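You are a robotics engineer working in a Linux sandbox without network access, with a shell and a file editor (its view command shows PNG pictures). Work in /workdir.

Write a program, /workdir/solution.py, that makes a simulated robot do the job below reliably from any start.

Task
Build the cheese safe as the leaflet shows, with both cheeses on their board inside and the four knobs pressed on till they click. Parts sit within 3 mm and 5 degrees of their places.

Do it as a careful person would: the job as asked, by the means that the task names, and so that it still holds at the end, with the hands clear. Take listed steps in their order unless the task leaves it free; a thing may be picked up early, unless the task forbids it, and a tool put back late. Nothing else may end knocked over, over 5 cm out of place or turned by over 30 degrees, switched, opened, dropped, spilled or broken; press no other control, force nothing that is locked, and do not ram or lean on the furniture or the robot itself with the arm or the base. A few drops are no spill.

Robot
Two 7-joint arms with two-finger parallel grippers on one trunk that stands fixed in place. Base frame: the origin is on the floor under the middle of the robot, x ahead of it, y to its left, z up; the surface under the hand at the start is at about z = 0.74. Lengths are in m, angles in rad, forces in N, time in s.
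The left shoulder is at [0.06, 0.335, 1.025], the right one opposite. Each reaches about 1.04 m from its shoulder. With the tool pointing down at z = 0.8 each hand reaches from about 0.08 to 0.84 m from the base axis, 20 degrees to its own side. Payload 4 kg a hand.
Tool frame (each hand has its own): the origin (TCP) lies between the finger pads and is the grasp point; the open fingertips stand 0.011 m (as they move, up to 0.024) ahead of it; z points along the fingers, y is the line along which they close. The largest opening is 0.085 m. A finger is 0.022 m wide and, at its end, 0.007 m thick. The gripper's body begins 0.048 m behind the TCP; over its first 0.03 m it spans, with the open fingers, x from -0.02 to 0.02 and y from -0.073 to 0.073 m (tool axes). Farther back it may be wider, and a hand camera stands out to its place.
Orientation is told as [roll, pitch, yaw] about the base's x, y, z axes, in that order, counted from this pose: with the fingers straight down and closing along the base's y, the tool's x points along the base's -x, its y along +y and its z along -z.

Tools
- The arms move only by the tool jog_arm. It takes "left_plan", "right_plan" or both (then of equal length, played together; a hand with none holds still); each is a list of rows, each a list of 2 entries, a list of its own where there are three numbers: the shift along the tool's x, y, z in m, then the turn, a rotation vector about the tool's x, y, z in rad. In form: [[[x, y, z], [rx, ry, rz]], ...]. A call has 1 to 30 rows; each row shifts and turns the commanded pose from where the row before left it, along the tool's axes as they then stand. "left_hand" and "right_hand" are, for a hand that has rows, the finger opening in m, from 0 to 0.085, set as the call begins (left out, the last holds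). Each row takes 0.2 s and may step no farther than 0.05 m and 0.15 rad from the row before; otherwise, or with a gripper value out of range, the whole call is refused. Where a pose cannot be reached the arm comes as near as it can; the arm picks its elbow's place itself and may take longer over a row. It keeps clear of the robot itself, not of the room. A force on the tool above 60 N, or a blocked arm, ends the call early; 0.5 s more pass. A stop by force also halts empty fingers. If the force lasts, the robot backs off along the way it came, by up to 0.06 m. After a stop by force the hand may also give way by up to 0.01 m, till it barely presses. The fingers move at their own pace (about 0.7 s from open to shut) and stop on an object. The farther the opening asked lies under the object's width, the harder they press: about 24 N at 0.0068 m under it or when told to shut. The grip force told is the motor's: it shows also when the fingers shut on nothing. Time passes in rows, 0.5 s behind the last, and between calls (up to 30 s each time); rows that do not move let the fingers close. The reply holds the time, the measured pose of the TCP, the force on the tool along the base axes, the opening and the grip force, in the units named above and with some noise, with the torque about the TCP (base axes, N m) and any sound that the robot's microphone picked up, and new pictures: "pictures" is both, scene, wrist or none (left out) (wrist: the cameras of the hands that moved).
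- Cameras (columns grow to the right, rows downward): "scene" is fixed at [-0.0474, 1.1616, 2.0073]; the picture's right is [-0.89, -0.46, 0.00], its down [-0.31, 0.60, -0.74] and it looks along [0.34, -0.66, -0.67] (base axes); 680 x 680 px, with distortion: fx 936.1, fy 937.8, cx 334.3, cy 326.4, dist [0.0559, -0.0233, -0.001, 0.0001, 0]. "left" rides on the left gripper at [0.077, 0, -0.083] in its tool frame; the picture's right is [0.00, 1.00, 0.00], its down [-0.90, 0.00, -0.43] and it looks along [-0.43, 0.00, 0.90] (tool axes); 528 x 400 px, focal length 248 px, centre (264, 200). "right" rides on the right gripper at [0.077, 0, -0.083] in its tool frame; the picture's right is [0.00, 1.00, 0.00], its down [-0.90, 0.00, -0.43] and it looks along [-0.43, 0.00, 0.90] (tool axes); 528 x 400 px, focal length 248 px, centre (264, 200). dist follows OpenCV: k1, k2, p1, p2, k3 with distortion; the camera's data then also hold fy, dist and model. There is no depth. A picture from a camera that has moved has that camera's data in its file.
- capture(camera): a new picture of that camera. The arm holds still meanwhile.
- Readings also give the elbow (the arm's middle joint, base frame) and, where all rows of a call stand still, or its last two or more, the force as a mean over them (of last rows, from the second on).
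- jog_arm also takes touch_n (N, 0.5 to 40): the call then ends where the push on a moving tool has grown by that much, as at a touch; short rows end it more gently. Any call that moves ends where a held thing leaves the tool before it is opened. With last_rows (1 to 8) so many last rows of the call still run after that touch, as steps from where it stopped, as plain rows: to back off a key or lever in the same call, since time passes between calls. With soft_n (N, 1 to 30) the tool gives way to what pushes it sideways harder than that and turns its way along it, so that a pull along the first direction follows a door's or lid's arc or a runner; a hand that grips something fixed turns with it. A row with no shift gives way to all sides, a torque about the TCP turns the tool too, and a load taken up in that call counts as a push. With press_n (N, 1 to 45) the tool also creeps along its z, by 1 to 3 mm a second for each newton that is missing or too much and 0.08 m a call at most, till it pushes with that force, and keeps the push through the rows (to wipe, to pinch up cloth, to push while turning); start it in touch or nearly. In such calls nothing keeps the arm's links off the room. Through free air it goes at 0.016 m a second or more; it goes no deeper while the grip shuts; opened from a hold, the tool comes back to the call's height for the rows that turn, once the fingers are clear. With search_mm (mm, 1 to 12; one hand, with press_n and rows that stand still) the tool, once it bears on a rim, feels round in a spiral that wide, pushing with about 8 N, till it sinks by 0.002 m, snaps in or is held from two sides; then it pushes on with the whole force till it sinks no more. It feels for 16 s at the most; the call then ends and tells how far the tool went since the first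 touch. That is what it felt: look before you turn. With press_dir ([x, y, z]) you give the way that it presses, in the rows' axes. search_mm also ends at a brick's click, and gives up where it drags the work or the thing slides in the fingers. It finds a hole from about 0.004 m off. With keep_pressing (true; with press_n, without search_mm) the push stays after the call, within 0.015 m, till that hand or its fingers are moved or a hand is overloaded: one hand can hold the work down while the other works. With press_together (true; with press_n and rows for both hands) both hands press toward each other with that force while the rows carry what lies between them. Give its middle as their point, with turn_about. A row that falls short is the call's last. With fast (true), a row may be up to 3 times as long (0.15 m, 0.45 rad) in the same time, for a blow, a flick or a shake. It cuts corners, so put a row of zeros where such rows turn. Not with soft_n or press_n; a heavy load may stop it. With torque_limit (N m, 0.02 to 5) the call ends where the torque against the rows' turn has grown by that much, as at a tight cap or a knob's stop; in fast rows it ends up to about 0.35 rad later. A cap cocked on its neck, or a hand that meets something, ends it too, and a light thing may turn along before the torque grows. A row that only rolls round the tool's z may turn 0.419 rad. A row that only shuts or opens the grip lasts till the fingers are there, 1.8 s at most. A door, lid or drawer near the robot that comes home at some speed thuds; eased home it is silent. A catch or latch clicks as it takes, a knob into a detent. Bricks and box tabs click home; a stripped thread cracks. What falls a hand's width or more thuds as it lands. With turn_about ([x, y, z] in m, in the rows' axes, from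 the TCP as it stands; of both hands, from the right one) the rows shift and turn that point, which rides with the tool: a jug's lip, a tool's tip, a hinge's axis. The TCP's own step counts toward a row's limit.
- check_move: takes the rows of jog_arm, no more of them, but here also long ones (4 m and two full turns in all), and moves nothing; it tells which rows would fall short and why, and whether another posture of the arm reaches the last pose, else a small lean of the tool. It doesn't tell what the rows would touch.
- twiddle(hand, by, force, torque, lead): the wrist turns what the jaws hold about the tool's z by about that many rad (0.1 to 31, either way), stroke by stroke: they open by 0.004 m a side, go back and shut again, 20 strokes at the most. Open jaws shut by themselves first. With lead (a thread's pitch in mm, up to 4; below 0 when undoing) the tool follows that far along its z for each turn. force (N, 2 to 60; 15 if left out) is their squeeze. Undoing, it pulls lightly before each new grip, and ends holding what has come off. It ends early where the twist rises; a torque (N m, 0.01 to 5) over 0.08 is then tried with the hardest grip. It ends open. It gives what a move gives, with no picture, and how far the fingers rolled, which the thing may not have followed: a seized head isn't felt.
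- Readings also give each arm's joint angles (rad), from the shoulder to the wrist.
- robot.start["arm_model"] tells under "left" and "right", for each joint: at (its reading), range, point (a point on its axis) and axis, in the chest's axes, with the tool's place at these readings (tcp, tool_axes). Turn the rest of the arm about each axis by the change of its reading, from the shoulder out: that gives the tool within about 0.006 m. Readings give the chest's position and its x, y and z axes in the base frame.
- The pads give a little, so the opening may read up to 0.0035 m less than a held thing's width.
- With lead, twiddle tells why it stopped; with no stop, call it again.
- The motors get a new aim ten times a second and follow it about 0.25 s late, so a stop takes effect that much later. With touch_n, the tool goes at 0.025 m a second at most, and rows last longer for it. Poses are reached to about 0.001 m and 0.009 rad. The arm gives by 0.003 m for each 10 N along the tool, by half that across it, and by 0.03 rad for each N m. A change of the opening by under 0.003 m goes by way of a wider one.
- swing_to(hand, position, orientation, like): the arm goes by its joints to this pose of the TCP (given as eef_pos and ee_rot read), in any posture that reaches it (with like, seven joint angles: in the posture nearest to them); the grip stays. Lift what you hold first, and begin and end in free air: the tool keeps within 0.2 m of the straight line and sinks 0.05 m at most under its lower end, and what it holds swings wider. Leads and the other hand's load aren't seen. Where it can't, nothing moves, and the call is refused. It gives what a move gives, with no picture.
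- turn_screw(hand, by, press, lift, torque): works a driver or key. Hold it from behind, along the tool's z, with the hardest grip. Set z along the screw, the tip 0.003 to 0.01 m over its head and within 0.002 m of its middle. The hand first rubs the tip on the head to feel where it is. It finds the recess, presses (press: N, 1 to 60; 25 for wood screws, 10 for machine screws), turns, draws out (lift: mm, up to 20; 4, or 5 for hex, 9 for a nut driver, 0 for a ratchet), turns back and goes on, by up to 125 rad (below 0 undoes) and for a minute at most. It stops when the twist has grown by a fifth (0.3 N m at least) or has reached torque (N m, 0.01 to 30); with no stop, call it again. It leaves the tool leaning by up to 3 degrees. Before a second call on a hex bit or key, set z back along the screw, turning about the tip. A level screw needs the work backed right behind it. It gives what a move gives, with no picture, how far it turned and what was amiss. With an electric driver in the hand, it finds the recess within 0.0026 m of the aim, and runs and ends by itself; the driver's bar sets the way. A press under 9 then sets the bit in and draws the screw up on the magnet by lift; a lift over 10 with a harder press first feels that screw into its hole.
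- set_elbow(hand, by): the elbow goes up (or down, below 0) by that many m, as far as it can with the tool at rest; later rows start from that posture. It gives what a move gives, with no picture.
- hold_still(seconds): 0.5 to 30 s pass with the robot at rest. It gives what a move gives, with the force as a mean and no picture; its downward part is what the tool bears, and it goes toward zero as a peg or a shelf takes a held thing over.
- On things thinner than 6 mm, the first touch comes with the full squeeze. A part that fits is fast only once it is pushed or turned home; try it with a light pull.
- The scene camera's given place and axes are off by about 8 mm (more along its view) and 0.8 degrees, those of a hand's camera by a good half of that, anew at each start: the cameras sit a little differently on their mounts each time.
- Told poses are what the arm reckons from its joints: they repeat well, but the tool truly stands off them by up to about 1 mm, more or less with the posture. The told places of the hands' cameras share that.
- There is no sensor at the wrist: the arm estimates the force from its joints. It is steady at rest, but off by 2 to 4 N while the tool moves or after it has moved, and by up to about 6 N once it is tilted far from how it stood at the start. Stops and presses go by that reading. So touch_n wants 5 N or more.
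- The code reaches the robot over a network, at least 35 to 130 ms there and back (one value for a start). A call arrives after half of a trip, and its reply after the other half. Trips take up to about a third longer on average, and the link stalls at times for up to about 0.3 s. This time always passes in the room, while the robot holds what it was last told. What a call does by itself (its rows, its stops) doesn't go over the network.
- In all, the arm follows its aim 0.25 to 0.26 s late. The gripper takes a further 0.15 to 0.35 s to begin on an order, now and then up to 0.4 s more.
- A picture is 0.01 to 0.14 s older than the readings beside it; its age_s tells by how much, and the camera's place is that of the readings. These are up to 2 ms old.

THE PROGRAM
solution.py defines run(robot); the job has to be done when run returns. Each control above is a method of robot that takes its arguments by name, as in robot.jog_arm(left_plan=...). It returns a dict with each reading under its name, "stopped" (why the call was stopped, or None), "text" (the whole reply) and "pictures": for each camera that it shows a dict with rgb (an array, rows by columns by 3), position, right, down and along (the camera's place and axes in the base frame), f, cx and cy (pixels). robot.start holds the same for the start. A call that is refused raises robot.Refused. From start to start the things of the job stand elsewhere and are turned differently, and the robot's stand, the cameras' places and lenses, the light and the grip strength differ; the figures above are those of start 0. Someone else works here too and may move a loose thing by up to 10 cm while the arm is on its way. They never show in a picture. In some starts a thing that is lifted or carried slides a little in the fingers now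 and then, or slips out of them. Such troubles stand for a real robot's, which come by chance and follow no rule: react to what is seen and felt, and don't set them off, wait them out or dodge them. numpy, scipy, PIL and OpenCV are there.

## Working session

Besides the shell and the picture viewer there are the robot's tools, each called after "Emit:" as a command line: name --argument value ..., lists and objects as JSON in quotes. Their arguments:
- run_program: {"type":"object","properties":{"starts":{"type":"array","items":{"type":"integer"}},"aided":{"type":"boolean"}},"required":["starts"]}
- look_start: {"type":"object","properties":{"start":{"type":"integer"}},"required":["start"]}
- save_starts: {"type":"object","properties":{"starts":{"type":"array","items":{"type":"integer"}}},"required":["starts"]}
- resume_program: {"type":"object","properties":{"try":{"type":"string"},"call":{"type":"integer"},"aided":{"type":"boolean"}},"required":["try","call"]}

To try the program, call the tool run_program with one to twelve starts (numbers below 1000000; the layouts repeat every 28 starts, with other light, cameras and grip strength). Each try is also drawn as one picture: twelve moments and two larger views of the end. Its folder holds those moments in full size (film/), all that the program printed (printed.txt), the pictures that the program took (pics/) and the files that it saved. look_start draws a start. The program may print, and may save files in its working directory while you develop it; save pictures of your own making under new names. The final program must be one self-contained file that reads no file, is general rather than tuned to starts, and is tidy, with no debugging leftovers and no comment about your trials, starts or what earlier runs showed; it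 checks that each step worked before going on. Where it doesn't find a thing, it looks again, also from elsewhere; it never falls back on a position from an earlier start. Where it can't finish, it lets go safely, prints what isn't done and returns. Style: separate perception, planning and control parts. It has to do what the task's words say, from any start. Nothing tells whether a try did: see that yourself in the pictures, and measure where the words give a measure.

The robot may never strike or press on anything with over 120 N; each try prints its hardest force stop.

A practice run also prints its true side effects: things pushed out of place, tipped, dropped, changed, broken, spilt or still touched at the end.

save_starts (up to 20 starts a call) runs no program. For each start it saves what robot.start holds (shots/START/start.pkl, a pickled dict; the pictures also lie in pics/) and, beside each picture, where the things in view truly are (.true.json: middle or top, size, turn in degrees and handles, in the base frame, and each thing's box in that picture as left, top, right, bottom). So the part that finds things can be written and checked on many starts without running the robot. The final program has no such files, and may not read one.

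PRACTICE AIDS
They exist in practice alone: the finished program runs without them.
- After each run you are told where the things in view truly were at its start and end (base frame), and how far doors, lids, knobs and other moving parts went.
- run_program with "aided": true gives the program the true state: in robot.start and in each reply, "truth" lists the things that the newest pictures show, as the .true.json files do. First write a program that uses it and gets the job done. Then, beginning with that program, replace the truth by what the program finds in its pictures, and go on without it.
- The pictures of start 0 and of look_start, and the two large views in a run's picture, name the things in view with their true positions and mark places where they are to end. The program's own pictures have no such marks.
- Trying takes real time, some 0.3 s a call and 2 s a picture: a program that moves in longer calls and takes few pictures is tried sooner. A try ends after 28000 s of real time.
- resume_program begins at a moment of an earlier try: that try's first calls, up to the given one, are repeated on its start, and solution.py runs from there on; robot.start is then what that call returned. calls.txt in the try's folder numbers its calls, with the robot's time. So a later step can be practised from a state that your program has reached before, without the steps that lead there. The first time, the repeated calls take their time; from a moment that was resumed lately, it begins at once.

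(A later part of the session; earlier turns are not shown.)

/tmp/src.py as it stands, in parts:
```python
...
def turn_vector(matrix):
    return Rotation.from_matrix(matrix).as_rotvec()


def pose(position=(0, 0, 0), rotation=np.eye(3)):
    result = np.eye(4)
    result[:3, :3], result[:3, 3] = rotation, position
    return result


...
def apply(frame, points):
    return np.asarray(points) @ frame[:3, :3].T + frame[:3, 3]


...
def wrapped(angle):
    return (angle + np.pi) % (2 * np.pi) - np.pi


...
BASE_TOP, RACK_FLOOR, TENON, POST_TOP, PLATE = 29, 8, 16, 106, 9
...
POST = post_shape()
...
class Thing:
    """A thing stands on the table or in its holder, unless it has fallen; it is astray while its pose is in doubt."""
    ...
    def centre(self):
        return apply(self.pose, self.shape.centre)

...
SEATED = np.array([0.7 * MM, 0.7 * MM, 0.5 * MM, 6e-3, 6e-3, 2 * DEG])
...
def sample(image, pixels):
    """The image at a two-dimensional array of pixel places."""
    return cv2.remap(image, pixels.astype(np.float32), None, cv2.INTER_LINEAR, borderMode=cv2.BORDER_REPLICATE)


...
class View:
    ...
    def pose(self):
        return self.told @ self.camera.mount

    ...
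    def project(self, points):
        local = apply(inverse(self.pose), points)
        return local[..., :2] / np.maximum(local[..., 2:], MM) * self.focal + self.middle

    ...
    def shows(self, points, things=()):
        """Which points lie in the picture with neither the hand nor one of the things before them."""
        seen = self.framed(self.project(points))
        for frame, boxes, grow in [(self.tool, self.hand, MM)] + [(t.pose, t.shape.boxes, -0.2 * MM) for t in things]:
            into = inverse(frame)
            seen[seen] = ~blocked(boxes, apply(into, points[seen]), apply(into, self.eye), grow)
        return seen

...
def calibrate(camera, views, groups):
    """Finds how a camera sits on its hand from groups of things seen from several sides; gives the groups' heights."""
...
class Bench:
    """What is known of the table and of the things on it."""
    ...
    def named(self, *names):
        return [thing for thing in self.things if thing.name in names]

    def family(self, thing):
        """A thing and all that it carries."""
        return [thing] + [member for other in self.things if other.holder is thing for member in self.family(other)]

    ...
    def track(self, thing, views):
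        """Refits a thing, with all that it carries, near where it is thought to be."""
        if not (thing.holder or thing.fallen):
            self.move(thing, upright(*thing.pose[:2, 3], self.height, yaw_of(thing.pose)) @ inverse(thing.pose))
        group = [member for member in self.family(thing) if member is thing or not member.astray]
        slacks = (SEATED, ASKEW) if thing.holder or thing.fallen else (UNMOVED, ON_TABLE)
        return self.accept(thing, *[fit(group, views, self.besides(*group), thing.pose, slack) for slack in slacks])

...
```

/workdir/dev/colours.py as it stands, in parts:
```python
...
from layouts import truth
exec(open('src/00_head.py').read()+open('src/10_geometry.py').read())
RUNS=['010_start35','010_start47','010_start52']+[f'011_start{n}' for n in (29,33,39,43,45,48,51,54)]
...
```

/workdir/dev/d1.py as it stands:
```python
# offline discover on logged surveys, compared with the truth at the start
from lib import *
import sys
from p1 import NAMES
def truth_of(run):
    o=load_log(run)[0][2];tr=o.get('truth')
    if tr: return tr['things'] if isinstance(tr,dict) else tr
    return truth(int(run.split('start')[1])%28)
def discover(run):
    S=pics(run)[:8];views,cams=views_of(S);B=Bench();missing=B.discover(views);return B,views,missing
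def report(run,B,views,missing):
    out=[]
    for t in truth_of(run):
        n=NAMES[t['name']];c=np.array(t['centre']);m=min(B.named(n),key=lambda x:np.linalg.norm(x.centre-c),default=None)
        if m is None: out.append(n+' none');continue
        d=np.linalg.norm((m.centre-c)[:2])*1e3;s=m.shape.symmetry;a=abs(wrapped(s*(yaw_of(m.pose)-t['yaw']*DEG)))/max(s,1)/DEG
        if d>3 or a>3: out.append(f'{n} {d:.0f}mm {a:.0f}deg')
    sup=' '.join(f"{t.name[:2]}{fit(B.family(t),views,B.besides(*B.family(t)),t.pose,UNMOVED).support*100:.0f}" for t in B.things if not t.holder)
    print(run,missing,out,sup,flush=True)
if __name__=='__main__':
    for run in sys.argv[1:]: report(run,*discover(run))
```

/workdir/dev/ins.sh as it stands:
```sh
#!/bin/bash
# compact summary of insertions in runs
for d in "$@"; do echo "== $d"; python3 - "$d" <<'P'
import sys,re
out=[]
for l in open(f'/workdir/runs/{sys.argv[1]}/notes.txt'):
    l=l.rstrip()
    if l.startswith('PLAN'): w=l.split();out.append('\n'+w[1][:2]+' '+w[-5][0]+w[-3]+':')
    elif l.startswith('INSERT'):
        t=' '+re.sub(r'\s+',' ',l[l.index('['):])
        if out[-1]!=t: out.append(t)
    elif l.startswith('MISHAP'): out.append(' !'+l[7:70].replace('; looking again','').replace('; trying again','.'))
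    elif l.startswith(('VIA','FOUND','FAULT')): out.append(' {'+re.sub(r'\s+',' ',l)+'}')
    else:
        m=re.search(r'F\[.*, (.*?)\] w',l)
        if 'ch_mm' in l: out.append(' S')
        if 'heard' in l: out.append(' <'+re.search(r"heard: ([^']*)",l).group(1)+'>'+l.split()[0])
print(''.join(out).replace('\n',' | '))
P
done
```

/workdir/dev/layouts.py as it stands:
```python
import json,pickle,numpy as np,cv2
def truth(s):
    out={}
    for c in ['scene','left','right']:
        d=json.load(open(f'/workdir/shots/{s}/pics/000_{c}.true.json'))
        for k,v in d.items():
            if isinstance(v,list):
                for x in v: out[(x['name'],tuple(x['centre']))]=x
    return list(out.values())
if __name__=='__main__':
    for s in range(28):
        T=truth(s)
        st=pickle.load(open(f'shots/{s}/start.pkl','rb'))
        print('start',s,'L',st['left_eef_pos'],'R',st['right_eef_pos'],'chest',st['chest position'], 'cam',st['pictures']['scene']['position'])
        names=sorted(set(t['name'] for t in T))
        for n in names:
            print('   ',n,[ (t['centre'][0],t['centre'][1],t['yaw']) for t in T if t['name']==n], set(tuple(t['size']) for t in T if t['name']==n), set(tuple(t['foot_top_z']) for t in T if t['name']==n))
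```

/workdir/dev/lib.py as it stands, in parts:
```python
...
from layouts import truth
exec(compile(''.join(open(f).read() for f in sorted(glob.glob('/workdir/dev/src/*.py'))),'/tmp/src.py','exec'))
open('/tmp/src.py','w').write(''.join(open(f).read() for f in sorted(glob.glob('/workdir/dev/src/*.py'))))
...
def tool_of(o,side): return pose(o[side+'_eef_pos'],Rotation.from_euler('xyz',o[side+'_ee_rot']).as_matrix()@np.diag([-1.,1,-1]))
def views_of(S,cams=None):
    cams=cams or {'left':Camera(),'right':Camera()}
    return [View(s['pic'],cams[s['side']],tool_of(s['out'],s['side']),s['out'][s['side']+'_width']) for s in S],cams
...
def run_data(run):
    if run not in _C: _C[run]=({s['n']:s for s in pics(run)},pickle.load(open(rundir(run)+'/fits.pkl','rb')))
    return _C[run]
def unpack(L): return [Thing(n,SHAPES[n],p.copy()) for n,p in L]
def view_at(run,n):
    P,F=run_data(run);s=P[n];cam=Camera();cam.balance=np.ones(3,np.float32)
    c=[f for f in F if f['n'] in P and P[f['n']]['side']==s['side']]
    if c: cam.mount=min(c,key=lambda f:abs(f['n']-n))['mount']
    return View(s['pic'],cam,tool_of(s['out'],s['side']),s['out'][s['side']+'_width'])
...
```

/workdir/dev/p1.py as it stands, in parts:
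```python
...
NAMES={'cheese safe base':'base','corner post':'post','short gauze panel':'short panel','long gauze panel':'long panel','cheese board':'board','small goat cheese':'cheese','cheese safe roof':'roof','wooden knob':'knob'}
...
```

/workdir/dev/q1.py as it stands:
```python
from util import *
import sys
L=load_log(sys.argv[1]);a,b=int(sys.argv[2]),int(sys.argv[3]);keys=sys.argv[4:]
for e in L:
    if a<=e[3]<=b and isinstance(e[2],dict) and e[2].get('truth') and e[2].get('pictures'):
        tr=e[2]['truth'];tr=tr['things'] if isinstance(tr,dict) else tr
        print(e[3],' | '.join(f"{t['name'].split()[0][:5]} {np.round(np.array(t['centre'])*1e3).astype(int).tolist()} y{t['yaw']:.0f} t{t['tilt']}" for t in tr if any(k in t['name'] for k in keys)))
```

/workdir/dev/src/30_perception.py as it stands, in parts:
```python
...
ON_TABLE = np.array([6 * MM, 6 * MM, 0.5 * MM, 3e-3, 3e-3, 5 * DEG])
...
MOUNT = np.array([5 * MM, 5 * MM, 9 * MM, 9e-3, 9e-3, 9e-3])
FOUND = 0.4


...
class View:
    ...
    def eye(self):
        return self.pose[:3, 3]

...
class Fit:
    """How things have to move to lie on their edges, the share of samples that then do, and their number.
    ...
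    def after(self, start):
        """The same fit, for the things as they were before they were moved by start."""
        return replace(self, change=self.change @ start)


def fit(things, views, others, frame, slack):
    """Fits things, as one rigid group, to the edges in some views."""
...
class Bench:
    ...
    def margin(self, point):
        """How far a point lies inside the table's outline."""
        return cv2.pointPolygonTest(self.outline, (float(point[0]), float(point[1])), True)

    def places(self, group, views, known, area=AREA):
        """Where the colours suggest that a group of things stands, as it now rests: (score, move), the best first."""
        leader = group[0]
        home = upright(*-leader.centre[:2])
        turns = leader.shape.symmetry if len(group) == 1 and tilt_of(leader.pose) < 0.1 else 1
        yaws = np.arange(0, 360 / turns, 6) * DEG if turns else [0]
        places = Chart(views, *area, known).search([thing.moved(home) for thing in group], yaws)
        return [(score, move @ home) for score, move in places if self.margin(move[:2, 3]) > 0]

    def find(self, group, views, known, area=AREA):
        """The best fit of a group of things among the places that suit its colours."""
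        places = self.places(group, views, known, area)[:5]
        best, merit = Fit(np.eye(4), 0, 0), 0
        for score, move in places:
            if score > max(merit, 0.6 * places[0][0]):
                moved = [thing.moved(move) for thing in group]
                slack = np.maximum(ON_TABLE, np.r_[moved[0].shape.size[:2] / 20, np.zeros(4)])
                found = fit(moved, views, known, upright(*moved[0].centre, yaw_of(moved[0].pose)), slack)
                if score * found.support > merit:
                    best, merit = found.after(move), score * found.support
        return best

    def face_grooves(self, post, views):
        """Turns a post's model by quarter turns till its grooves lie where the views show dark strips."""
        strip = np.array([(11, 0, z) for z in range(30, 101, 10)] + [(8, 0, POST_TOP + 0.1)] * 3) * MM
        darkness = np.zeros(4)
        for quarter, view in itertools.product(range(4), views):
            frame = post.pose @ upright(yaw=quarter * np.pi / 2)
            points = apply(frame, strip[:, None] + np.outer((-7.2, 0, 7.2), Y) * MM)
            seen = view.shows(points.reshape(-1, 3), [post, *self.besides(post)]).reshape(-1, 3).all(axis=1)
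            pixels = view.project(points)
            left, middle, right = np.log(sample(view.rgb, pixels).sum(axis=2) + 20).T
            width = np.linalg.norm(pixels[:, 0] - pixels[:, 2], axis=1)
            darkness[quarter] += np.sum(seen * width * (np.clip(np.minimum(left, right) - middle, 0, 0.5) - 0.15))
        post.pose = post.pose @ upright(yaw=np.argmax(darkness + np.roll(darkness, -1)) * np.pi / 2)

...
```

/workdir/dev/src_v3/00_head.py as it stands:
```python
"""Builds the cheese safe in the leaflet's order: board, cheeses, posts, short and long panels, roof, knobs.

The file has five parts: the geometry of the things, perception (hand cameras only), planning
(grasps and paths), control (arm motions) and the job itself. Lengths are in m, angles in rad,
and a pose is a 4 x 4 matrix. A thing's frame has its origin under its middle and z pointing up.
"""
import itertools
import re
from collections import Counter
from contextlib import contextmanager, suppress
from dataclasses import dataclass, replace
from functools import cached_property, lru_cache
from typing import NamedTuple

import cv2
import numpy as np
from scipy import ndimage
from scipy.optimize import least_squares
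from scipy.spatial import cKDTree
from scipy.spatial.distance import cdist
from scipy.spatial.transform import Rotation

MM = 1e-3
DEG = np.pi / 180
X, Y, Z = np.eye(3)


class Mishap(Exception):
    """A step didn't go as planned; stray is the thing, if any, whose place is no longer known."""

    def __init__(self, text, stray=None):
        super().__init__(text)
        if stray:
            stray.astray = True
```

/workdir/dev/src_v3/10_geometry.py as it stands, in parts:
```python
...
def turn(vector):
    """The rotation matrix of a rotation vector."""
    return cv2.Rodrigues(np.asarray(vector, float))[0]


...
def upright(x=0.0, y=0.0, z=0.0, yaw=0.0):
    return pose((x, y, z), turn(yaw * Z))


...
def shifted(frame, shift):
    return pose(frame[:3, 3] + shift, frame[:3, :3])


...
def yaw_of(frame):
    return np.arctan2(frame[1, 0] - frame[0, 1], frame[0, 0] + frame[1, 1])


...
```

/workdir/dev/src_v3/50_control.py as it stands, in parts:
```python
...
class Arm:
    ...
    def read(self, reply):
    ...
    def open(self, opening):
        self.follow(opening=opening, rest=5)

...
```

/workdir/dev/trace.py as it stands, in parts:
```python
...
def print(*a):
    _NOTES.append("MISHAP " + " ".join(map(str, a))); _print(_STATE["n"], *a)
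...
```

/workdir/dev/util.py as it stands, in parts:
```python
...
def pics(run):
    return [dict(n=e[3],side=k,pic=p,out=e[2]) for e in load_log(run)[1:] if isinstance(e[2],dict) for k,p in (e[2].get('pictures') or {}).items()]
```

View /workdir/dev/a.png

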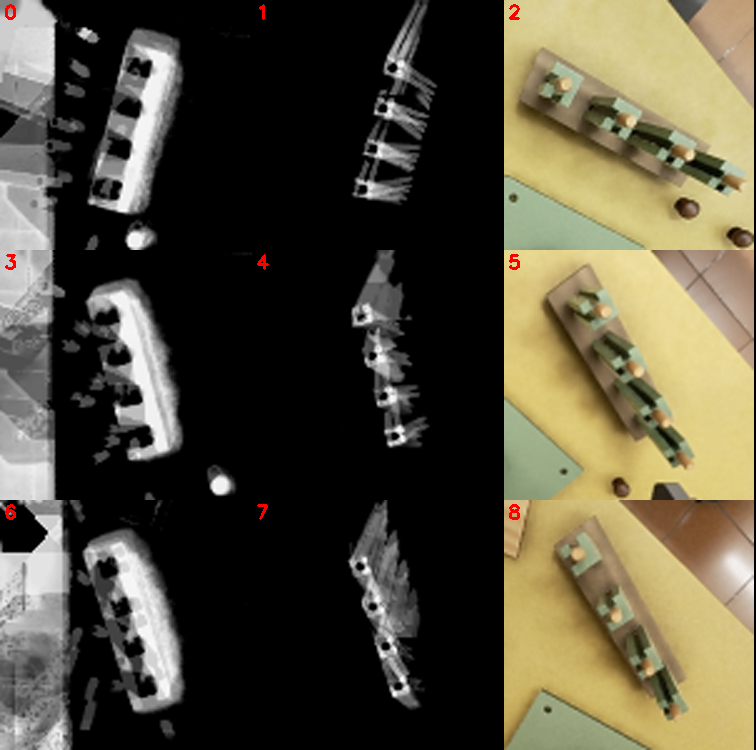

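```bash
cd /workdir/dev; cat > ed.py <<'E'
P='45_planner.py';J='60_job.py';V='30_perception.py';C='50_control.py';S='20_shapes.py';G='10_geometry.py';K='40_linkage.py';H='00_head.py'
def sub(f,a,b):
    f='/workdir/dev/src/'+f;s=open(f).read();assert s.count(a)==1,(f,a,s.count(a));open(f,'w').write(s.replace(a,b))
def redef(f,start,end,new):
    f='/workdir/dev/src/'+f;s=open(f).read();assert s.count(start)==1,(start,s.count(start));i=s.index(start);j=s.index(end,i+len(start)) if end else len(s);open(f,'w').write(s[:i]+new+s[j:])
E
python - <<'E'
from ed import *
sub(V,"if self.margin(move[:2, 3]) > 0]","if self.margin(move[:2, 3]) > 0.4 * leader.shape.size[:2].min()]")
redef(V,"    def find(self","    def face_grooves",'''    def find(self, group, views, known, area=AREA):
        """The best fit of a group of things at or near the places that suit its colours."""
        slack = np.maximum(ON_TABLE, np.r_[group[0].shape.size[:2] / 20, np.zeros(4)])

        def fit_from(move):
            moved = [thing.moved(move) for thing in group]
            return fit(moved, views, known, upright(*moved[0].centre, yaw_of(moved[0].pose)), slack).after(move)

        places = self.places(group, views, known, area)[:6]
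        best, merit = Fit(np.eye(4), 0, 0), 0
        for score, move in places:
            if score > max(merit, 0.6 * places[0][0]):
                found = fit_from(move)
                if found.support < SURE:
                    round_about = [fit_from(shifted(move, turn(angle * DEG * Z) @ X * 14 * MM)) for angle in range(0, 360, 60)]
                    found = fit_from(max(found, *round_about, key=lambda found: found.merit).change)
                if score * found.support > merit:
                    best, merit = found, score * found.support
        return best

''')
sub(V,"FOUND = 0.4\n","\n# The shares of a thing's outline on edges at which it may be there, and at which it surely is.\nFOUND, SURE = 0.4, 0.62\n")
E
export OMP_NUM_THREADS=1; time (python d1.py 025_start{112,113,114,115,116,120} 018_start{57,71,74} 010_start{35,47,52} > /tmp/a.txt & python d1.py 025_start{127,129,130,131,136,138} 018_start{75,80} 024_start64 011_start{29,33,39,43,45,48,51,54} > /tmp/b.txt; wait); cat /tmp/a.txt /tmp/b.txt
```

```text
025_start112 [] [] ba74 ro83 pa74 bo81 po74 le70 ch71 ch69 kn86 kn88 kn88 kn86
025_start113 [] [] ba77 ro81 pa70 bo71 po65 le83 ch66 ch65 kn87 kn85 kn83 kn84
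025_start114 [] [] ba76 ro79 pa73 bo81 po75 le69 ch69 ch64 kn87 kn88 kn93 kn95
025_start115 [] ['roof 4mm 0deg', 'knob 3mm 0deg', 'knob 3mm 0deg', 'knob 3mm 0deg'] ba82 ro89 pa75 bo83 po81 le77 ch78 ch78 kn92 kn91 kn91 kn93
025_start116 [] [] ba74 ro78 pa69 bo71 po72 le78 ch68 ch67 kn86 kn82 kn81 kn82
025_start120 [] ['knob 3mm 0deg'] ba60 ro68 pa65 bo63 po66 le65 ch64 ch56 kn89 kn87 kn86 kn58
018_start57 [] [] ba81 ro83 pa70 bo73 po71 le75 ch65 ch66 kn88 kn88 kn88 kn88
018_start71 [] [] ba70 ro76 pa64 bo70 po74 le79 ch64 ch59 kn88 kn89 kn87 kn88
018_start74 [] [] ba82 ro88 pa70 bo70 po79 le69 ch74 ch63 kn90 kn92 kn87 kn89
010_start35 [] [] ba62 ro68 pa63 bo65 po58 le73 ch58 ch58 kn82 kn83 kn73 kn82
010_start47 [] [] ba66 ro68 pa61 bo66 po65 le66 ch59 ch68 kn84 kn85 kn85 kn81
010_start52 [] ['cheese 3mm 0deg'] ba76 ro84 pa71 bo70 po70 le79 ch64 ch63 kn88 kn93 kn91 kn93
025_start127 [] [] ba77 ro80 pa71 bo80 po70 le82 ch77 ch67 kn85 kn87 kn86 kn86
025_start129 [] ['cheese 4mm 0deg'] ba58 ro68 pa74 bo65 po60 le67 ch71 ch62 kn86 kn85 kn89 kn65
025_start130 [] [] ba70 ro70 pa68 bo74 po63 le72 ch75 ch65 kn84 kn83 kn81 kn85
025_start131 [] [] ba77 ro82 pa68 bo72 po80 le80 ch67 ch79 kn95 kn93 kn91 kn95
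025_start136 [] ['knob 3mm 0deg'] ba71 ro81 pa72 bo68 po67 le74 ch69 ch62 kn87 kn88 kn90 kn87
025_start138 [] [] ba76 ro81 pa73 bo79 po75 le73 ch71 ch75 kn82 kn85 kn85 kn85
018_start75 [] [] ba76 ro81 pa66 bo72 po72 le75 ch78 ch63 kn86 kn90 kn89 kn88
018_start80 [] [] ba75 ro82 pa72 bo72 po69 le79 ch67 ch62 kn94 kn94 kn86 kn95
024_start64 [] [] ba73 ro74 pa75 bo81 po70 le77 ch72 ch73 kn86 kn88 kn71 kn88
011_start29 [] [] ba79 ro84 pa71 bo73 po77 le83 ch70 ch67 kn97 kn90 kn90 kn86
011_start33 [] [] ba73 ro86 pa67 bo72 po80 le81 ch62 ch57 kn89 kn89 kn84 kn89
011_start39 [] [] ba74 ro87 pa70 bo78 po82 le89 ch69 ch69 kn94 kn93 kn87 kn91
011_start43 [] [] ba75 ro80 pa72 bo78 po65 le75 ch78 ch67 kn79 kn82 kn78 kn75
011_start45 [] [] ba70 ro75 pa69 bo69 po66 le79 ch65 ch64 kn85 kn76 kn86 kn87
011_start48 [] [] ba79 ro81 pa73 bo77 po78 le72 ch74 ch67 kn88 kn84 kn91 kn80
011_start51 [] ['board 4mm 0deg'] ba70 ro85 pa68 bo69 po66 le62 ch74 ch56 kn90 kn89 kn91 kn68
011_start54 [] [] ba81 ro87 pa73 bo81 po83 le86 ch77 ch72 kn90 kn92 kn92 kn92
real	7m53.034s
user	13m28.533s
sys	0m11.284s
```

```bash
cd /workdir/dev; cat > d3.py <<'E'
from d1 import *
def errs(run,B):
    e=[]
    for t in truth_of(run):
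        c=np.array(t['centre']);m=min(B.named(NAMES[t['name']]),key=lambda x:np.linalg.norm(x.centre-c));e.append(np.linalg.norm((m.centre-c)[:2])*1e3)
    return f'mean {np.mean(e):.1f} max {np.max(e):.1f} h {B.height*1e3:.1f}'
def mounts(cams): return ' '.join(f"{(c.mount[:3,3]*1e3).round(1)}{(turn_vector(c.mount[:3,:3])*1e3).round()}" for c in cams.values())
for run in sys.argv[1:]:
    S=pics(run)[:8];views,cams=views_of(S);B=Bench();B.discover(views);print(run,errs(run,B),mounts(cams))
    tops=[t for t in B.things if not t.holder];marks=[B.family(t) for t in tops[:5]]
    B.height=np.median(sum([calibrate(c,[v for v in views if v.camera is c],marks) for c in cams.values()],[]))
    for t in tops: B.track(t,views)
    print('        again',errs(run,B),mounts(cams),flush=True)
E
export OMP_NUM_THREADS=1; time (python d3.py 025_start{115,129,120} 011_start51 > /tmp/a.txt & python d3.py 025_start{136,130,116} 010_start52 > /tmp/b.txt; wait); cat /tmp/a.txt /tmp/b.txt
```

```text
025_start115 mean 2.2 max 3.5 h 741.5 [ 4.8 -0.2  4.3][-4.  3. -7.] [-5.5  1.8  3.3][ 0. -1. -4.]
        again mean 2.1 max 3.6 h 741.7 [ 4.8 -0.1  3.9][-4.  3. -8.] [-5.5  1.8  2.9][ 0. -1. -4.]
025_start129 mean 1.5 max 3.8 h 739.0 [ 4.1  2.9 -1.7][  5.   4. -14.] [-4.8  0.2 -2.2][-5.  5. -1.]
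        again mean 1.6 max 4.0 h 739.0 [ 4.   2.9 -1.9][  5.   4. -15.] [-4.8  0.2 -2. ][-5.  5. -1.]
025_start120 mean 1.2 max 3.4 h 739.8 [-1.1  3.8  7.2][-0.  8.  7.] [ -3.3   0.2 -11. ][ 1.  8. -4.]
        again mean 1.2 max 2.1 h 740.4 [-0.2  3.7  6.7][-2.  7. -1.] [ -3.3   0.3 -11.2][ 1.  8. -4.]
011_start51 mean 2.0 max 3.7 h 740.1 [-2.7 -3.4  4. ][-2.  8. -4.] [-0.3 -1.1 -5.8][ 7. -3.  1.]
        again mean 2.0 max 3.7 h 740.2 [-2.7 -3.4  4. ][-3.  8. -4.] [-0.3 -1.1 -5.8][ 7. -3.  1.]
025_start136 mean 1.3 max 3.0 h 740.2 [ 2.1  0.2 -5.7][ 4. -7. -6.] [-3.8 -1.9  0.9][  0. -10.   2.]
        again mean 1.2 max 2.9 h 740.2 [ 2.1  0.2 -5.7][ 4. -7. -6.] [-3.9 -1.9  0.9][  0. -10.   2.]
025_start130 mean 1.2 max 2.3 h 738.8 [ 0.9  0.2 -7. ][-0. -5.  5.] [-0.5  1.9 11.3][0. 3. 7.]
        again mean 1.3 max 2.3 h 738.5 [ 1.   0.3 -6.8][ 0. -6.  5.] [-0.5  1.9 11.4][0. 3. 7.]
025_start116 mean 1.3 max 2.4 h 740.7 [ 0.1 -8.2  4.6][-1. 14. -0.] [-1.3  3.7 -5. ][-3.  5. -1.]
        again mean 1.4 max 2.4 h 740.9 [ 0.  -8.3  4.2][-1. 14. -1.] [-1.3  3.7 -5.2][-2.  5. -1.]
010_start52 mean 2.1 max 3.3 h 740.1 [-0.3  1.6 -9.2][9. 1. 5.] [ 2.   2.8 -5.7][-6.  3.  2.]
        again mean 2.1 max 3.5 h 740.0 [-0.4  1.6 -9.3][9. 1. 6.] [ 1.6  3.6 -5.1][-4.  3.  3.]
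real	2m18.239s
user	4m28.205s
sys	0m3.415s
```

```bash
cd /workdir/dev; cat > g1.py <<'E'
from lib import *
import sys
def darkness(post,others,view):
    strip = np.array([(11, 0, z) for z in range(30, 101, 10)] + [(8, 0, POST_TOP + 0.1)] * 3) * MM
    d=np.zeros(4)
    for quarter in range(4):
        frame = post.pose @ upright(yaw=quarter * np.pi / 2)
        points = apply(frame, strip[:, None] + np.outer((-7.2, 0, 7.2), Y) * MM)
        seen = view.shows(points.reshape(-1, 3), [post, *others]).reshape(-1, 3).all(axis=1)
        pixels = view.project(points)
        left, middle, right = np.log(sample(view.rgb, pixels).sum(axis=2) + 20).T
        width = np.linalg.norm(pixels[:, 0] - pixels[:, 2], axis=1)
        d[quarter] += np.sum(seen * width * (np.clip(np.minimum(left, right) - middle, 0, 0.5) - 0.15))
    return d+np.roll(d,-1)
for run in sys.argv[1:]:
    P,F=run_data(run);out=[]
    for f in F:
        if f['n']>0 and len(f['things'])==1 and f['things'][0][0]=='post' and f['slack'][0]==SEATED[0] and f['slack'][5]==SEATED[5] and f['n'] in P and f['n']<135:
            s=P[f['n']];tr=s['out'].get('truth');tr=tr['things'] if isinstance(tr,dict) else tr
            post=unpack(f['things'])[0].moved(f['change']);t=min([t for t in tr if 'post' in t['name']],key=lambda t:np.linalg.norm(post.centre-t['centre']))
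            if np.linalg.norm(post.centre-t['centre'])>.005 or np.linalg.norm(post.centre[:2]-tool_of(s['out'],s['side'])[:2,3])>.02: continue
            k=int(round(wrapped(t['yaw']*DEG-yaw_of(post.pose))/(np.pi/2)))%4;v=view_at(run,f['n']);o=unpack(f['others'])
            d=darkness(post,o,v);sup=np.array([fit([Thing('post',POST,post.pose@upright(yaw=q*np.pi/2))],[v],o,post.pose,SEATED).support for q in range(4)])
            out.append(f"{(s['out'][s['side']+'_eef_pos'][2]-post.centre[2])*1e2:.0f}:{d[k]-np.delete(d,k).max():.0f}/{(sup[k]-np.delete(sup,k).max())*100:.0f}")
    print(run[4:],' '.join(out),flush=True)
E
export OMP_NUM_THREADS=1; (python g1.py 025_start{112,113,114,115,116} > /tmp/a.txt & python g1.py 025_start{120,127,129,130,136} > /tmp/b.txt; wait); cat /tmp/a.txt /tmp/b.txt
```

```text
start112 11:28/7 3:32/6 12:12/6 11:26/8 3:28/4 12:10/9 11:27/-9 3:44/-7 12:31/-1 11:30/4 3:44/-5 12:26/1
start113 11:24/7 3:20/8 12:18/6 11:26/9 3:23/6 12:14/7 11:22/-6 3:33/-7 12:25/-3 11:30/0 3:40/-9 12:29/-4
start114 11:26/8 3:6/5 12:22/6 11:27/9 3:31/7 12:30/7 11:26/-9 3:42/-6 12:27/-4 11:29/-3 3:42/-8 12:27/-6
start115 11:30/5 3:15/8 12:13/6 11:31/1 3:42/0 12:30/2 11:29/7 3:32/7 12:29/7
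start116 11:28/9 3:28/7 12:10/7 11:27/9 3:18/9 12:1/6 11:27/-4 3:40/-5 12:27/-4 11:28/1 3:40/-9 12:27/-3
start120 11:28/7 3:16/1 12:-1/8 11:29/7 3:28/4 12:-0/8 11:28/6 3:31/4 12:26/7 11:29/1 3:38/-10 12:27/-3
start127 11:27/8 3:23/11 12:-2/6 11:27/7 3:29/8 12:9/5 11:23/-3 3:31/-4 12:20/-6 11:23/-1 3:9/-3 12:33/-5
start129 11:28/8 3:32/6 12:19/8 11:29/9 3:35/7 12:2/8 11:26/-2 3:40/-5 12:25/-2 11:30/-0 3:40/-3 12:29/-5
start130 11:30/8 3:5/9 12:10/4 11:28/5 3:10/5 12:-2/8 11:25/-7 3:39/-4 12:28/-3 11:27/-1 3:39/-9 12:26/-7
start136 11:30/7 3:33/8 12:21/8 11:30/9 3:29/7 12:19/9 11:26/-7 3:40/-3 12:24/-1 11:31/-1 3:41/-3
```

```bash
cd /workdir; sed -n '/^44 /,/^56 /p' runs/025_start131/notes.txt | cut -c1-150; dev/ins.sh 025_start138; grep -v "^     " runs/025_start138/notes.txt | sed -n '/^52 /,/^80 /p' | cut -c1-150; cd dev; python q1.py 025_start138 50 194 goat | awk '{k=$0; sub(/^[0-9]+ /,"",k); if(k!=p) print; p=k}' | cut -c1-100 | head -30
```

```text
44 jog r t178 r5 p[0.5694, -0.1927, 0.8656] F[-1.6, 1.2, 0.4] w0.0663 g0.0 q3 -0.44 wrist  
     fit cheese+0 v1 0.78/58 d[ 0.  -0.1  0.2] r[-0. -1.  0.]
     fit cheese+0 v1 0.81/57 d[ 0.4 -0.3  0.4] r[ -8. -16.   0.]
45 jog r t184 r7 p[0.5692, -0.1922, 0.9908] F[-1.6, -0.5, -0.7] w0.0663 g0.1 q3 -0.48   
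46 swi r t192 r0 p[0.7048, -0.3704, 0.9907] F[-1.8, 1.1, -0.9] w0.0663 g0.1 q3 0.04   
47 jog r t194 r1 p[0.7048, -0.3703, 0.9907] F[-1.7, 1.0, -1.0] w0.0224 g0.1 q3 0.04 _hand=0.022  
48 jog r t199 r4 p[0.7048, -0.3707, 0.8852] F[-0.6, -1.0, 1.3] w0.0224 g0.1 q3 0.02 uch_n=12 wrist  
     fit panel rack+4 v1 0.63/541 d[ 0.9 -0.1  0.2] r[ 2. -0.  0.]
     fit panel rack+4 v1 0.64/541 d[ 1.  -0.1  0.2] r[ 2. -1.  0.]
     fit short panel+0 v1 0.68/132 d[-0.3  0.3  0.1] r[ 6.  0. -1.]
     fit short panel+0 v1 0.69/131 d[-1.2  0.5 -0.3] r[ 9. 10. -1.]
49 jog r t200 r1 p[0.7046, -0.3707, 0.8665] F[-0.6, 0.4, 0.2] w0.0224 g0.1 q3 0.02   
50 jog r t202 r2 p[0.7049, -0.3712, 0.8304] F[-1.6, 2.3, 2.2] w0.0224 g0.1 q3 0.03 uch_n=10 wrist  
     fit panel rack+4 v1 0.55/373 d[ 0.3 -0.1  0.1] r[ 0.  0. -1.]
     fit panel rack+4 v1 0.55/373 d[ 0.3 -0.1  0.1] r[ 0.  0. -1.]
     fit short panel+0 v1 0.67/132 d[-0.1 -0.3  0.1] r[-3.  1.  3.]
     fit short panel+0 v1 0.68/132 d[-0.5 -0.5 -0. ] r[-6.  4.  2.]
51 jog r t204 r6 p[0.7049, -0.3712, 0.8307] F[-1.6, 2.4, 2.0] w0.0055 g36.7 q3 0.03 _hand=0  
52 jog r t207 r10 p[0.6628, -0.3712, 0.8319] F[4.5, 0.9, 2.1] w0.0061 g37.5 q3 0.03 wrist  
     TRUE [-179.   93.   28.] tilt 0
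     fit panel rack+4 v1 0.36/370 d[-0.1  0.9 -0.4] r[-1. -2. -1.]
     fit panel rack+4 v1 0.44/325 d[-0.1  6.2  0.1] r[-1.  0.  5.]
53 jog r t208 r2 p[0.6641, -0.3712, 0.831] F[1.3, -0.1, 1.4] w0.0055 g36.6 q3 0.03   
54 jog r t210 r5 p[0.6636, -0.3712, 0.8305] F[-1.1, 0.7, -0.1] w0.022 g0.0 q3 0.03 _hand=0.022  
55 jog r t211 r5 p[0.6635, -0.371, 0.8943] F[0.0, -0.6, -1.5] w0.022 g0.2 q3 0.01 wrist  
     fit panel rack+4 v1 0.45/544 d[-0.3  0.   0.3] r[ 1. -0.  3.]
     fit panel rack+4 v1 0.69/528 d[-0.2  6.1  0.5] r[ 2. -0.  5.]
     fit short panel+0 v1 0.78/98 d[-0.  -0.3 -0.1] r[-3. -1.  4.]
     fit short panel+0 v1 0.81/95 d[ 0.7 -1.   0.1] r[-11.  -8.   5.]
MISHAP no cheese can be brought to its place; looking again
MISHAP no cheese can be brought to its place; looking again
MISHAP no cheese can be brought to its place; looking again
MISHAP no cheese can be brought to its place; looking again
56 jog r t217 r5 p[0.6632, -0.3714, 0.9901] F[-1.3, 0.2, -0.1] w0.022 g0.1 q3 0.02   
== 025_start138
 | bo r0: [ 0.2 -0.1 0.6] | ch r0: [ 0.3 -0.5 0.8] | ch r35: !the cheese fell out of the fingers {FOUND cheese True [0.629 0.123 0.761] tilt 75 fallen True holder None} {FOUND cheese False [0.629 0.123 0.761] tilt 75 fallen True holder None} | ch l55: {VIA None [ 0.47 -0.04 0.74] tilt 0.0} !the cheese isn't where it was {FOUND cheese False [0.629 0.123 0.761] tilt 75 fallen True holder None} {FOUND cheese True [0.475 0.153 0.834] tilt 86 fallen True holder None} {FOUND cheese False [0.475 0.153 0.834] tilt 86 fallen True holder None} | ch r0: [0.3 0.3 0.5] | ch r-40: {VIA None [ 0.47 -0.02 0.74] tilt 0.0} !the cheese isn't where it was {FOUND cheese False [0.475 0.153 0.834] tilt 86 fallen True holder None} {FOUND cheese False [0.475 0.153 0.834] tilt 86 fallen True holder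 None} {FOUND cheese False [0.475 0.153 0.834] tilt 86 fallen True holder None} !not found: cheese !not in place: cheese, post, post, post, post, short panel, shor
52 jog r t199 r4 p[0.9148, -0.537, 0.7665] F[-1.4, 2.5, 0.6] w0.0445 g1.4 q3 0.02 _hand=0.0427  
53 jog r t202 r4 p[0.9145, -0.5371, 0.7666] F[-2.7, 1.5, 1.3] w0.0445 g2.7 q3 0.02 _hand=0.0424 stopped in row 4 (right hand): the held thing left the
54 jog r t204 r6 p[0.9143, -0.5375, 0.7921] F[-2.5, 0.1, -0.1] w0.0464 g2.2 q3 0.02  stopped in row 6 (right hand): the held thing left the tool 
55 jog r t210 r29 p[0.5893, -0.1553, 0.8721] F[-1.9, 1.1, 2.7] w0.0419 g0.0 q3 0.46 wrist  
MISHAP the cheese fell out of the fingers; looking again
56 jog r t212 r6 p[0.5887, -0.1554, 0.9893] F[-2.2, 1.3, 0.7] w0.0419 g0.0 q3 0.58   
57 swi r t216 r0 p[0.6468, -0.1558, 0.99] F[-1.8, 1.8, 0.3] w0.0419 g0.0 q3 0.00   
58 jog r t218 r1 p[0.6464, -0.1555, 0.9897] F[-1.0, 0.9, -1.3] w0.0848 g0.0 q3 0.00 _hand=0.085  
59 jog r t221 r3 p[0.6459, -0.1553, 0.9394] F[-0.8, 0.8, 0.6] w0.0848 g0.0 q3 -0.00 uch_n=12 wrist  
60 jog r t225 r18 p[0.5744, -0.1101, 0.9405] F[-1.4, 1.7, 0.1] w0.0848 g0.1 q3 -0.47 _hand=0.085  
61 jog r t226 r2 p[0.5744, -0.11, 0.9402] F[-1.4, 1.7, 0.2] w0.0848 g0.0 q3 -0.47 uch_n=12 wrist  
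62 jog r t228 r3 p[0.5745, -0.1101, 0.9902] F[-1.0, 1.1, -0.5] w0.0848 g0.1 q3 -0.48   
63 swi r t239 r0 p[0.5751, -0.2005, 0.9899] F[-0.9, 1.2, 0.0] w0.0848 g0.1 q3 0.04   
64 jog r t240 r1 p[0.5751, -0.2005, 0.9898] F[-0.4, 1.3, 0.2] w0.0848 g0.0 q3 0.04 _hand=0.085  
65 jog r t242 r3 p[0.5751, -0.2002, 0.9397] F[-1.3, 1.0, 0.5] w0.0848 g0.0 q3 0.04 uch_n=12 wrist  
FOUND cheese True [0.629 0.123 0.761] tilt 75 fallen True holder None
66 jog r t250 r3 p[0.5747, -0.2005, 0.9904] F[-0.9, 1.7, 0.8] w0.0848 g0.1 q3 0.05   
67 swi r t257 r0 p[0.36, -0.5601, 1.0801] F[-0.9, 1.1, 0.1] w0.0848 g0.1 q3 0.00   
68 jog l t261 r16 p[0.6787, 0.1227, 1.0818] F[0.8, -0.3, 0.8] w0.0851 g0.0 q3 -0.22 _hand=0.085  
69 jog l t268 r5 p[0.6778, 0.1228, 0.9407] F[0.8, 0.4, -0.2] w0.0851 g0.0 q3 -0.25 uch_n=12 wrist  
70 jog l t272 r18 p[0.6077, 0.1682, 0.9414] F[2.2, -0.2, 0.1] w0.0851 g0.1 q3 0.20 _hand=0.085  
71 jog l t273 r2 p[0.6077, 0.1682, 0.9409] F[2.2, 0.0, 0.3] w0.0851 g0.2 q3 0.20 uch_n=12 wrist  
72 jog l t280 r30 p[0.6075, 0.0837, 0.9412] F[0.7, 1.3, 0.9] w0.0851 g0.0 q3 -0.66 _hand=0.085  
73 jog l t281 r3 p[0.6076, 0.0776, 0.9413] F[0.7, 0.7, 0.9] w0.0851 g0.0 q3 -0.74 _hand=0.085  
74 jog l t282 r2 p[0.6077, 0.0776, 0.9414] F[0.8, 0.7, 0.6] w0.0851 g0.1 q3 -0.74 uch_n=12 wrist  
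FOUND cheese False [0.629 0.123 0.761] tilt 75 fallen True holder None
PLAN cheese left pitch 55 cost 1.41h16
VIA None [ 0.47 -0.04  0.74] tilt 0.0
75 jog l t291 r3 p[0.6074, 0.0779, 0.9912] F[0.6, -0.4, 0.2] w0.0851 g0.0 q3 -0.74   
76 swi l t296 r0 p[0.6342, 0.1234, 0.9898] F[-0.3, -0.1, -0.5] w0.0851 g0.1 q3 -0.01   
77 jog l t297 r1 p[0.6334, 0.1235, 0.9896] F[0.4, 0.7, -0.5] w0.0664 g0.0 q3 -0.01 _hand=0.0665  
78 jog l t304 r5 p[0.6334, 0.1237, 0.83] F[-0.1, 1.3, 2.3] w0.0664 g0.0 q3 -0.01 uch_n=12 wrist  
MISHAP the cheese isn't where it was; looking again
79 jog l t307 r9 p[0.6788, 0.1234, 0.9392] F[0.7, 0.6, 0.3] w0.0851 g0.1 q3 0.04 _hand=0.085  
80 jog l t308 r2 p[0.6788, 0.1234, 0.9393] F[0.9, 0.6, 0.3] w0.0851 g0.1 q3 0.04 uch_n=12 wrist  
50 small [663, -153, 793] y60 t0 | small [919, -537, 755] y-139 t0
55 small [663, -153, 793] y60 t0 | small [922, -544, 755] y-144 t0
125 small [663, -153, 860] y75 t1 | small [922, -544, 755] y-144 t0
126 small [663, -153, 807] y75 t1 | small [922, -544, 755] y-144 t0
127 small [663, -153, 795] y75 t1 | small [922, -544, 755] y-144 t0
131 small [663, -152, 793] y75 t0 | small [922, -544, 755] y-144 t0
```

```bash
cd /workdir; grep -c "left the" runs/025*/notes.txt | tr '\n' ' '; grep -h "left the" runs/02[45]*/notes.txt | cut -c1-120 | head -24; for s in 120 112 116 136; do dev/ins.sh 025_start$s | tr '|' '\n' | grep -A9 "^ ro" | tail -n +2 | cut -c1-700; echo; done
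```

```text
runs/025_start112/notes.txt:2 runs/025_start113/notes.txt:2 runs/025_start114/notes.txt:1 runs/025_start115/notes.txt:0 runs/025_start116/notes.txt:1 runs/025_start120/notes.txt:0 runs/025_start127/notes.txt:0 runs/025_start129/notes.txt:0 runs/025_start130/notes.txt:1 runs/025_start131/notes.txt:0 runs/025_start136/notes.txt:2 runs/025_start138/notes.txt:4 62 jog r t224 r4 p[0.7211, -0.6459, 0.7642] F[0.5, -0.9, 0.0] w0.0443 g2.5 q3 0.14 _hand=0.043 stopped in row 4 (right h
54 jog r t196 r4 p[0.8422, -0.4965, 0.7667] F[-0.3, 0.2, -0.5] w0.0444 g3.3 q3 -0.04 _hand=0.043 stopped in row 4 (right
273 jog l t787 r30 p[0.6267, 0.0754, 0.8129] F[-1.6, -1.1, 1.2] w0.0 g31.8 q3 -0.00  stopped in row 16 (left hand): the 
47 jog r t182 r4 p[0.5065, -0.3829, 0.7649] F[0.4, 1.2, -0.6] w0.0445 g2.4 q3 0.08 _hand=0.043 stopped in row 4 (right h
61 jog r t215 r4 p[0.7209, -0.645, 0.7639] F[0.5, 1.5, -0.1] w0.0445 g0.9 q3 0.13 _hand=0.043 stopped in row 4 (right ha
53 jog r t198 r4 p[0.6494, -0.6399, 0.7651] F[-0.3, -1.9, 0.6] w0.0444 g1.9 q3 0.01 _hand=0.043 stopped in row 4 (right 
284 jog l t880 r30 p[0.6847, 0.2427, 0.8084] F[2.4, 0.3, -2.5] w0.0 g31.5 q3 -0.01  stopped in row 12 (left hand): the h
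54 jog r t197 r4 p[0.8311, -0.4097, 0.7677] F[0.2, 0.0, 1.0] w0.0444 g3.6 q3 -0.06 _hand=0.043 stopped in row 4 (right h
79 jog r t306 r4 p[0.7293, -0.595, 0.7645] F[0.7, -0.3, 0.5] w0.0441 g3.4 q3 0.05 _hand=0.0424 stopped in row 4 (right h
255 jog l t734 r30 p[0.6732, -0.0426, 0.9352] F[-0.8, -3.3, 0.6] w0.0 g33.9 q3 0.12  stopped in row 26 (left hand): the 
51 jog r t198 r4 p[0.9148, -0.537, 0.7665] F[-1.1, 2.5, 0.7] w0.0445 g1.8 q3 0.02 _hand=0.043 stopped in row 4 (right ha
53 jog r t202 r4 p[0.9145, -0.5371, 0.7666] F[-2.7, 1.5, 1.3] w0.0445 g2.7 q3 0.02 _hand=0.0424 stopped in row 4 (right 
54 jog r t204 r6 p[0.9143, -0.5375, 0.7921] F[-2.5, 0.1, -0.1] w0.0464 g2.2 q3 0.02  stopped in row 6 (right hand): the 
123 jog r t496 r4 p[0.6643, -0.1537, 0.8035] F[-1.4, 2.2, 0.9] w0.0445 g3.8 q3 -0.21 _hand=0.0424 stopped in row 4 (righ
 kn r15: <snap>233 [0.4 0.4 0.8] 
 kn l35: <snap>252 [ 1. -0.3 1.5] 
 kn l10: !the knob can't be put in {FOUND knob False [ 0.618 -0.076 0.883] tilt 7 fallen False holder None} {FOUND knob False [ 0.618 -0.076 0.883] tilt 7 fallen False holder None} {FOUND knob False [ 0.618 -0.076 0.883] tilt 7 fallen False holder None} !not found: knob !not in place: knob, knob

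 kn l10: <snap>251 [ 0.6 -0.5 1.5] 
 kn l0: <snap>264 [0.5 0.3 2. ] 
 kn l0: !the knob fell out of the fingers {FOUND knob True [0.696 0.121 0.751] tilt 79 fallen True holder None} {FOUND knob True [0.696 0.121 0.751] tilt 79 fallen True holder None} 
 kn l15: <snap>300 [ 0.9 -0.4 1.9] !no knob can be brought to its place !no knob can be brought to its place !no knob can be brought to its place !no knob can be brought to its place !no knob can be brought to its place !no knob can be brought to its place !no knob can be brought to its place !no knob can be brought to its place !no knob can be brought to its place !giving up on a knob !not in place: knob

 kn l0: <snap>262 [0.5 0.2 1.7] 
 kn l0: <snap>274 [0.1 0.4 0.6] 
 kn l5: !the knob fell out of the fingers {FOUND knob True [0.637 0.337 0.751] tilt 82 fallen True holder None} {FOUND knob True [0.637 0.337 0.751] tilt 79 fallen True holder None} 
 kn l60: {VIA None [0.53 0.12 0.741] tilt 0.0} !the left arm can't reach there 
 kn l60: {VIA None [0.53 0.12 0.741] tilt 0.0} !the left arm can't reach there 
 kn l60: {VIA None [0.53 0.12 0.741] tilt 0.0} !the left arm can't reach there !no long panel can be brought to its place !no long panel can be brought to its place !no long panel can be brought to its place !no long panel can be brought to its place !no long panel can be brought to its place !no long panel can be brought to its place !no long panel can be brought to its place !no long panel can be brought to its place !giving up on a long panel !not in place: long panel, knob, knob

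 kn l30: !the knob fell out of the fingers {FOUND knob True [0.596 0.064 0.749] tilt 90 fallen True holder None} {FOUND knob True [0.597 0.064 0.751] tilt 83 fallen True holder None} 
 kn l65: {VIA None [0.67 0.1 0.74] tilt 0.0} !the knob isn't to be made out in the hand. [0.1 0.4 0.9] 
 kn r10: <snap>305 [0.6 0.6 1.8] 
 kn l15: <snap>320 [-0. -0.1 1.9] 
 kn l15: <snap>334 [ 0.3 -0.9 2.2] 
 kn l35: <snap>348 [-0.1 -0.6 -0.4] !the cheese safe is built
```

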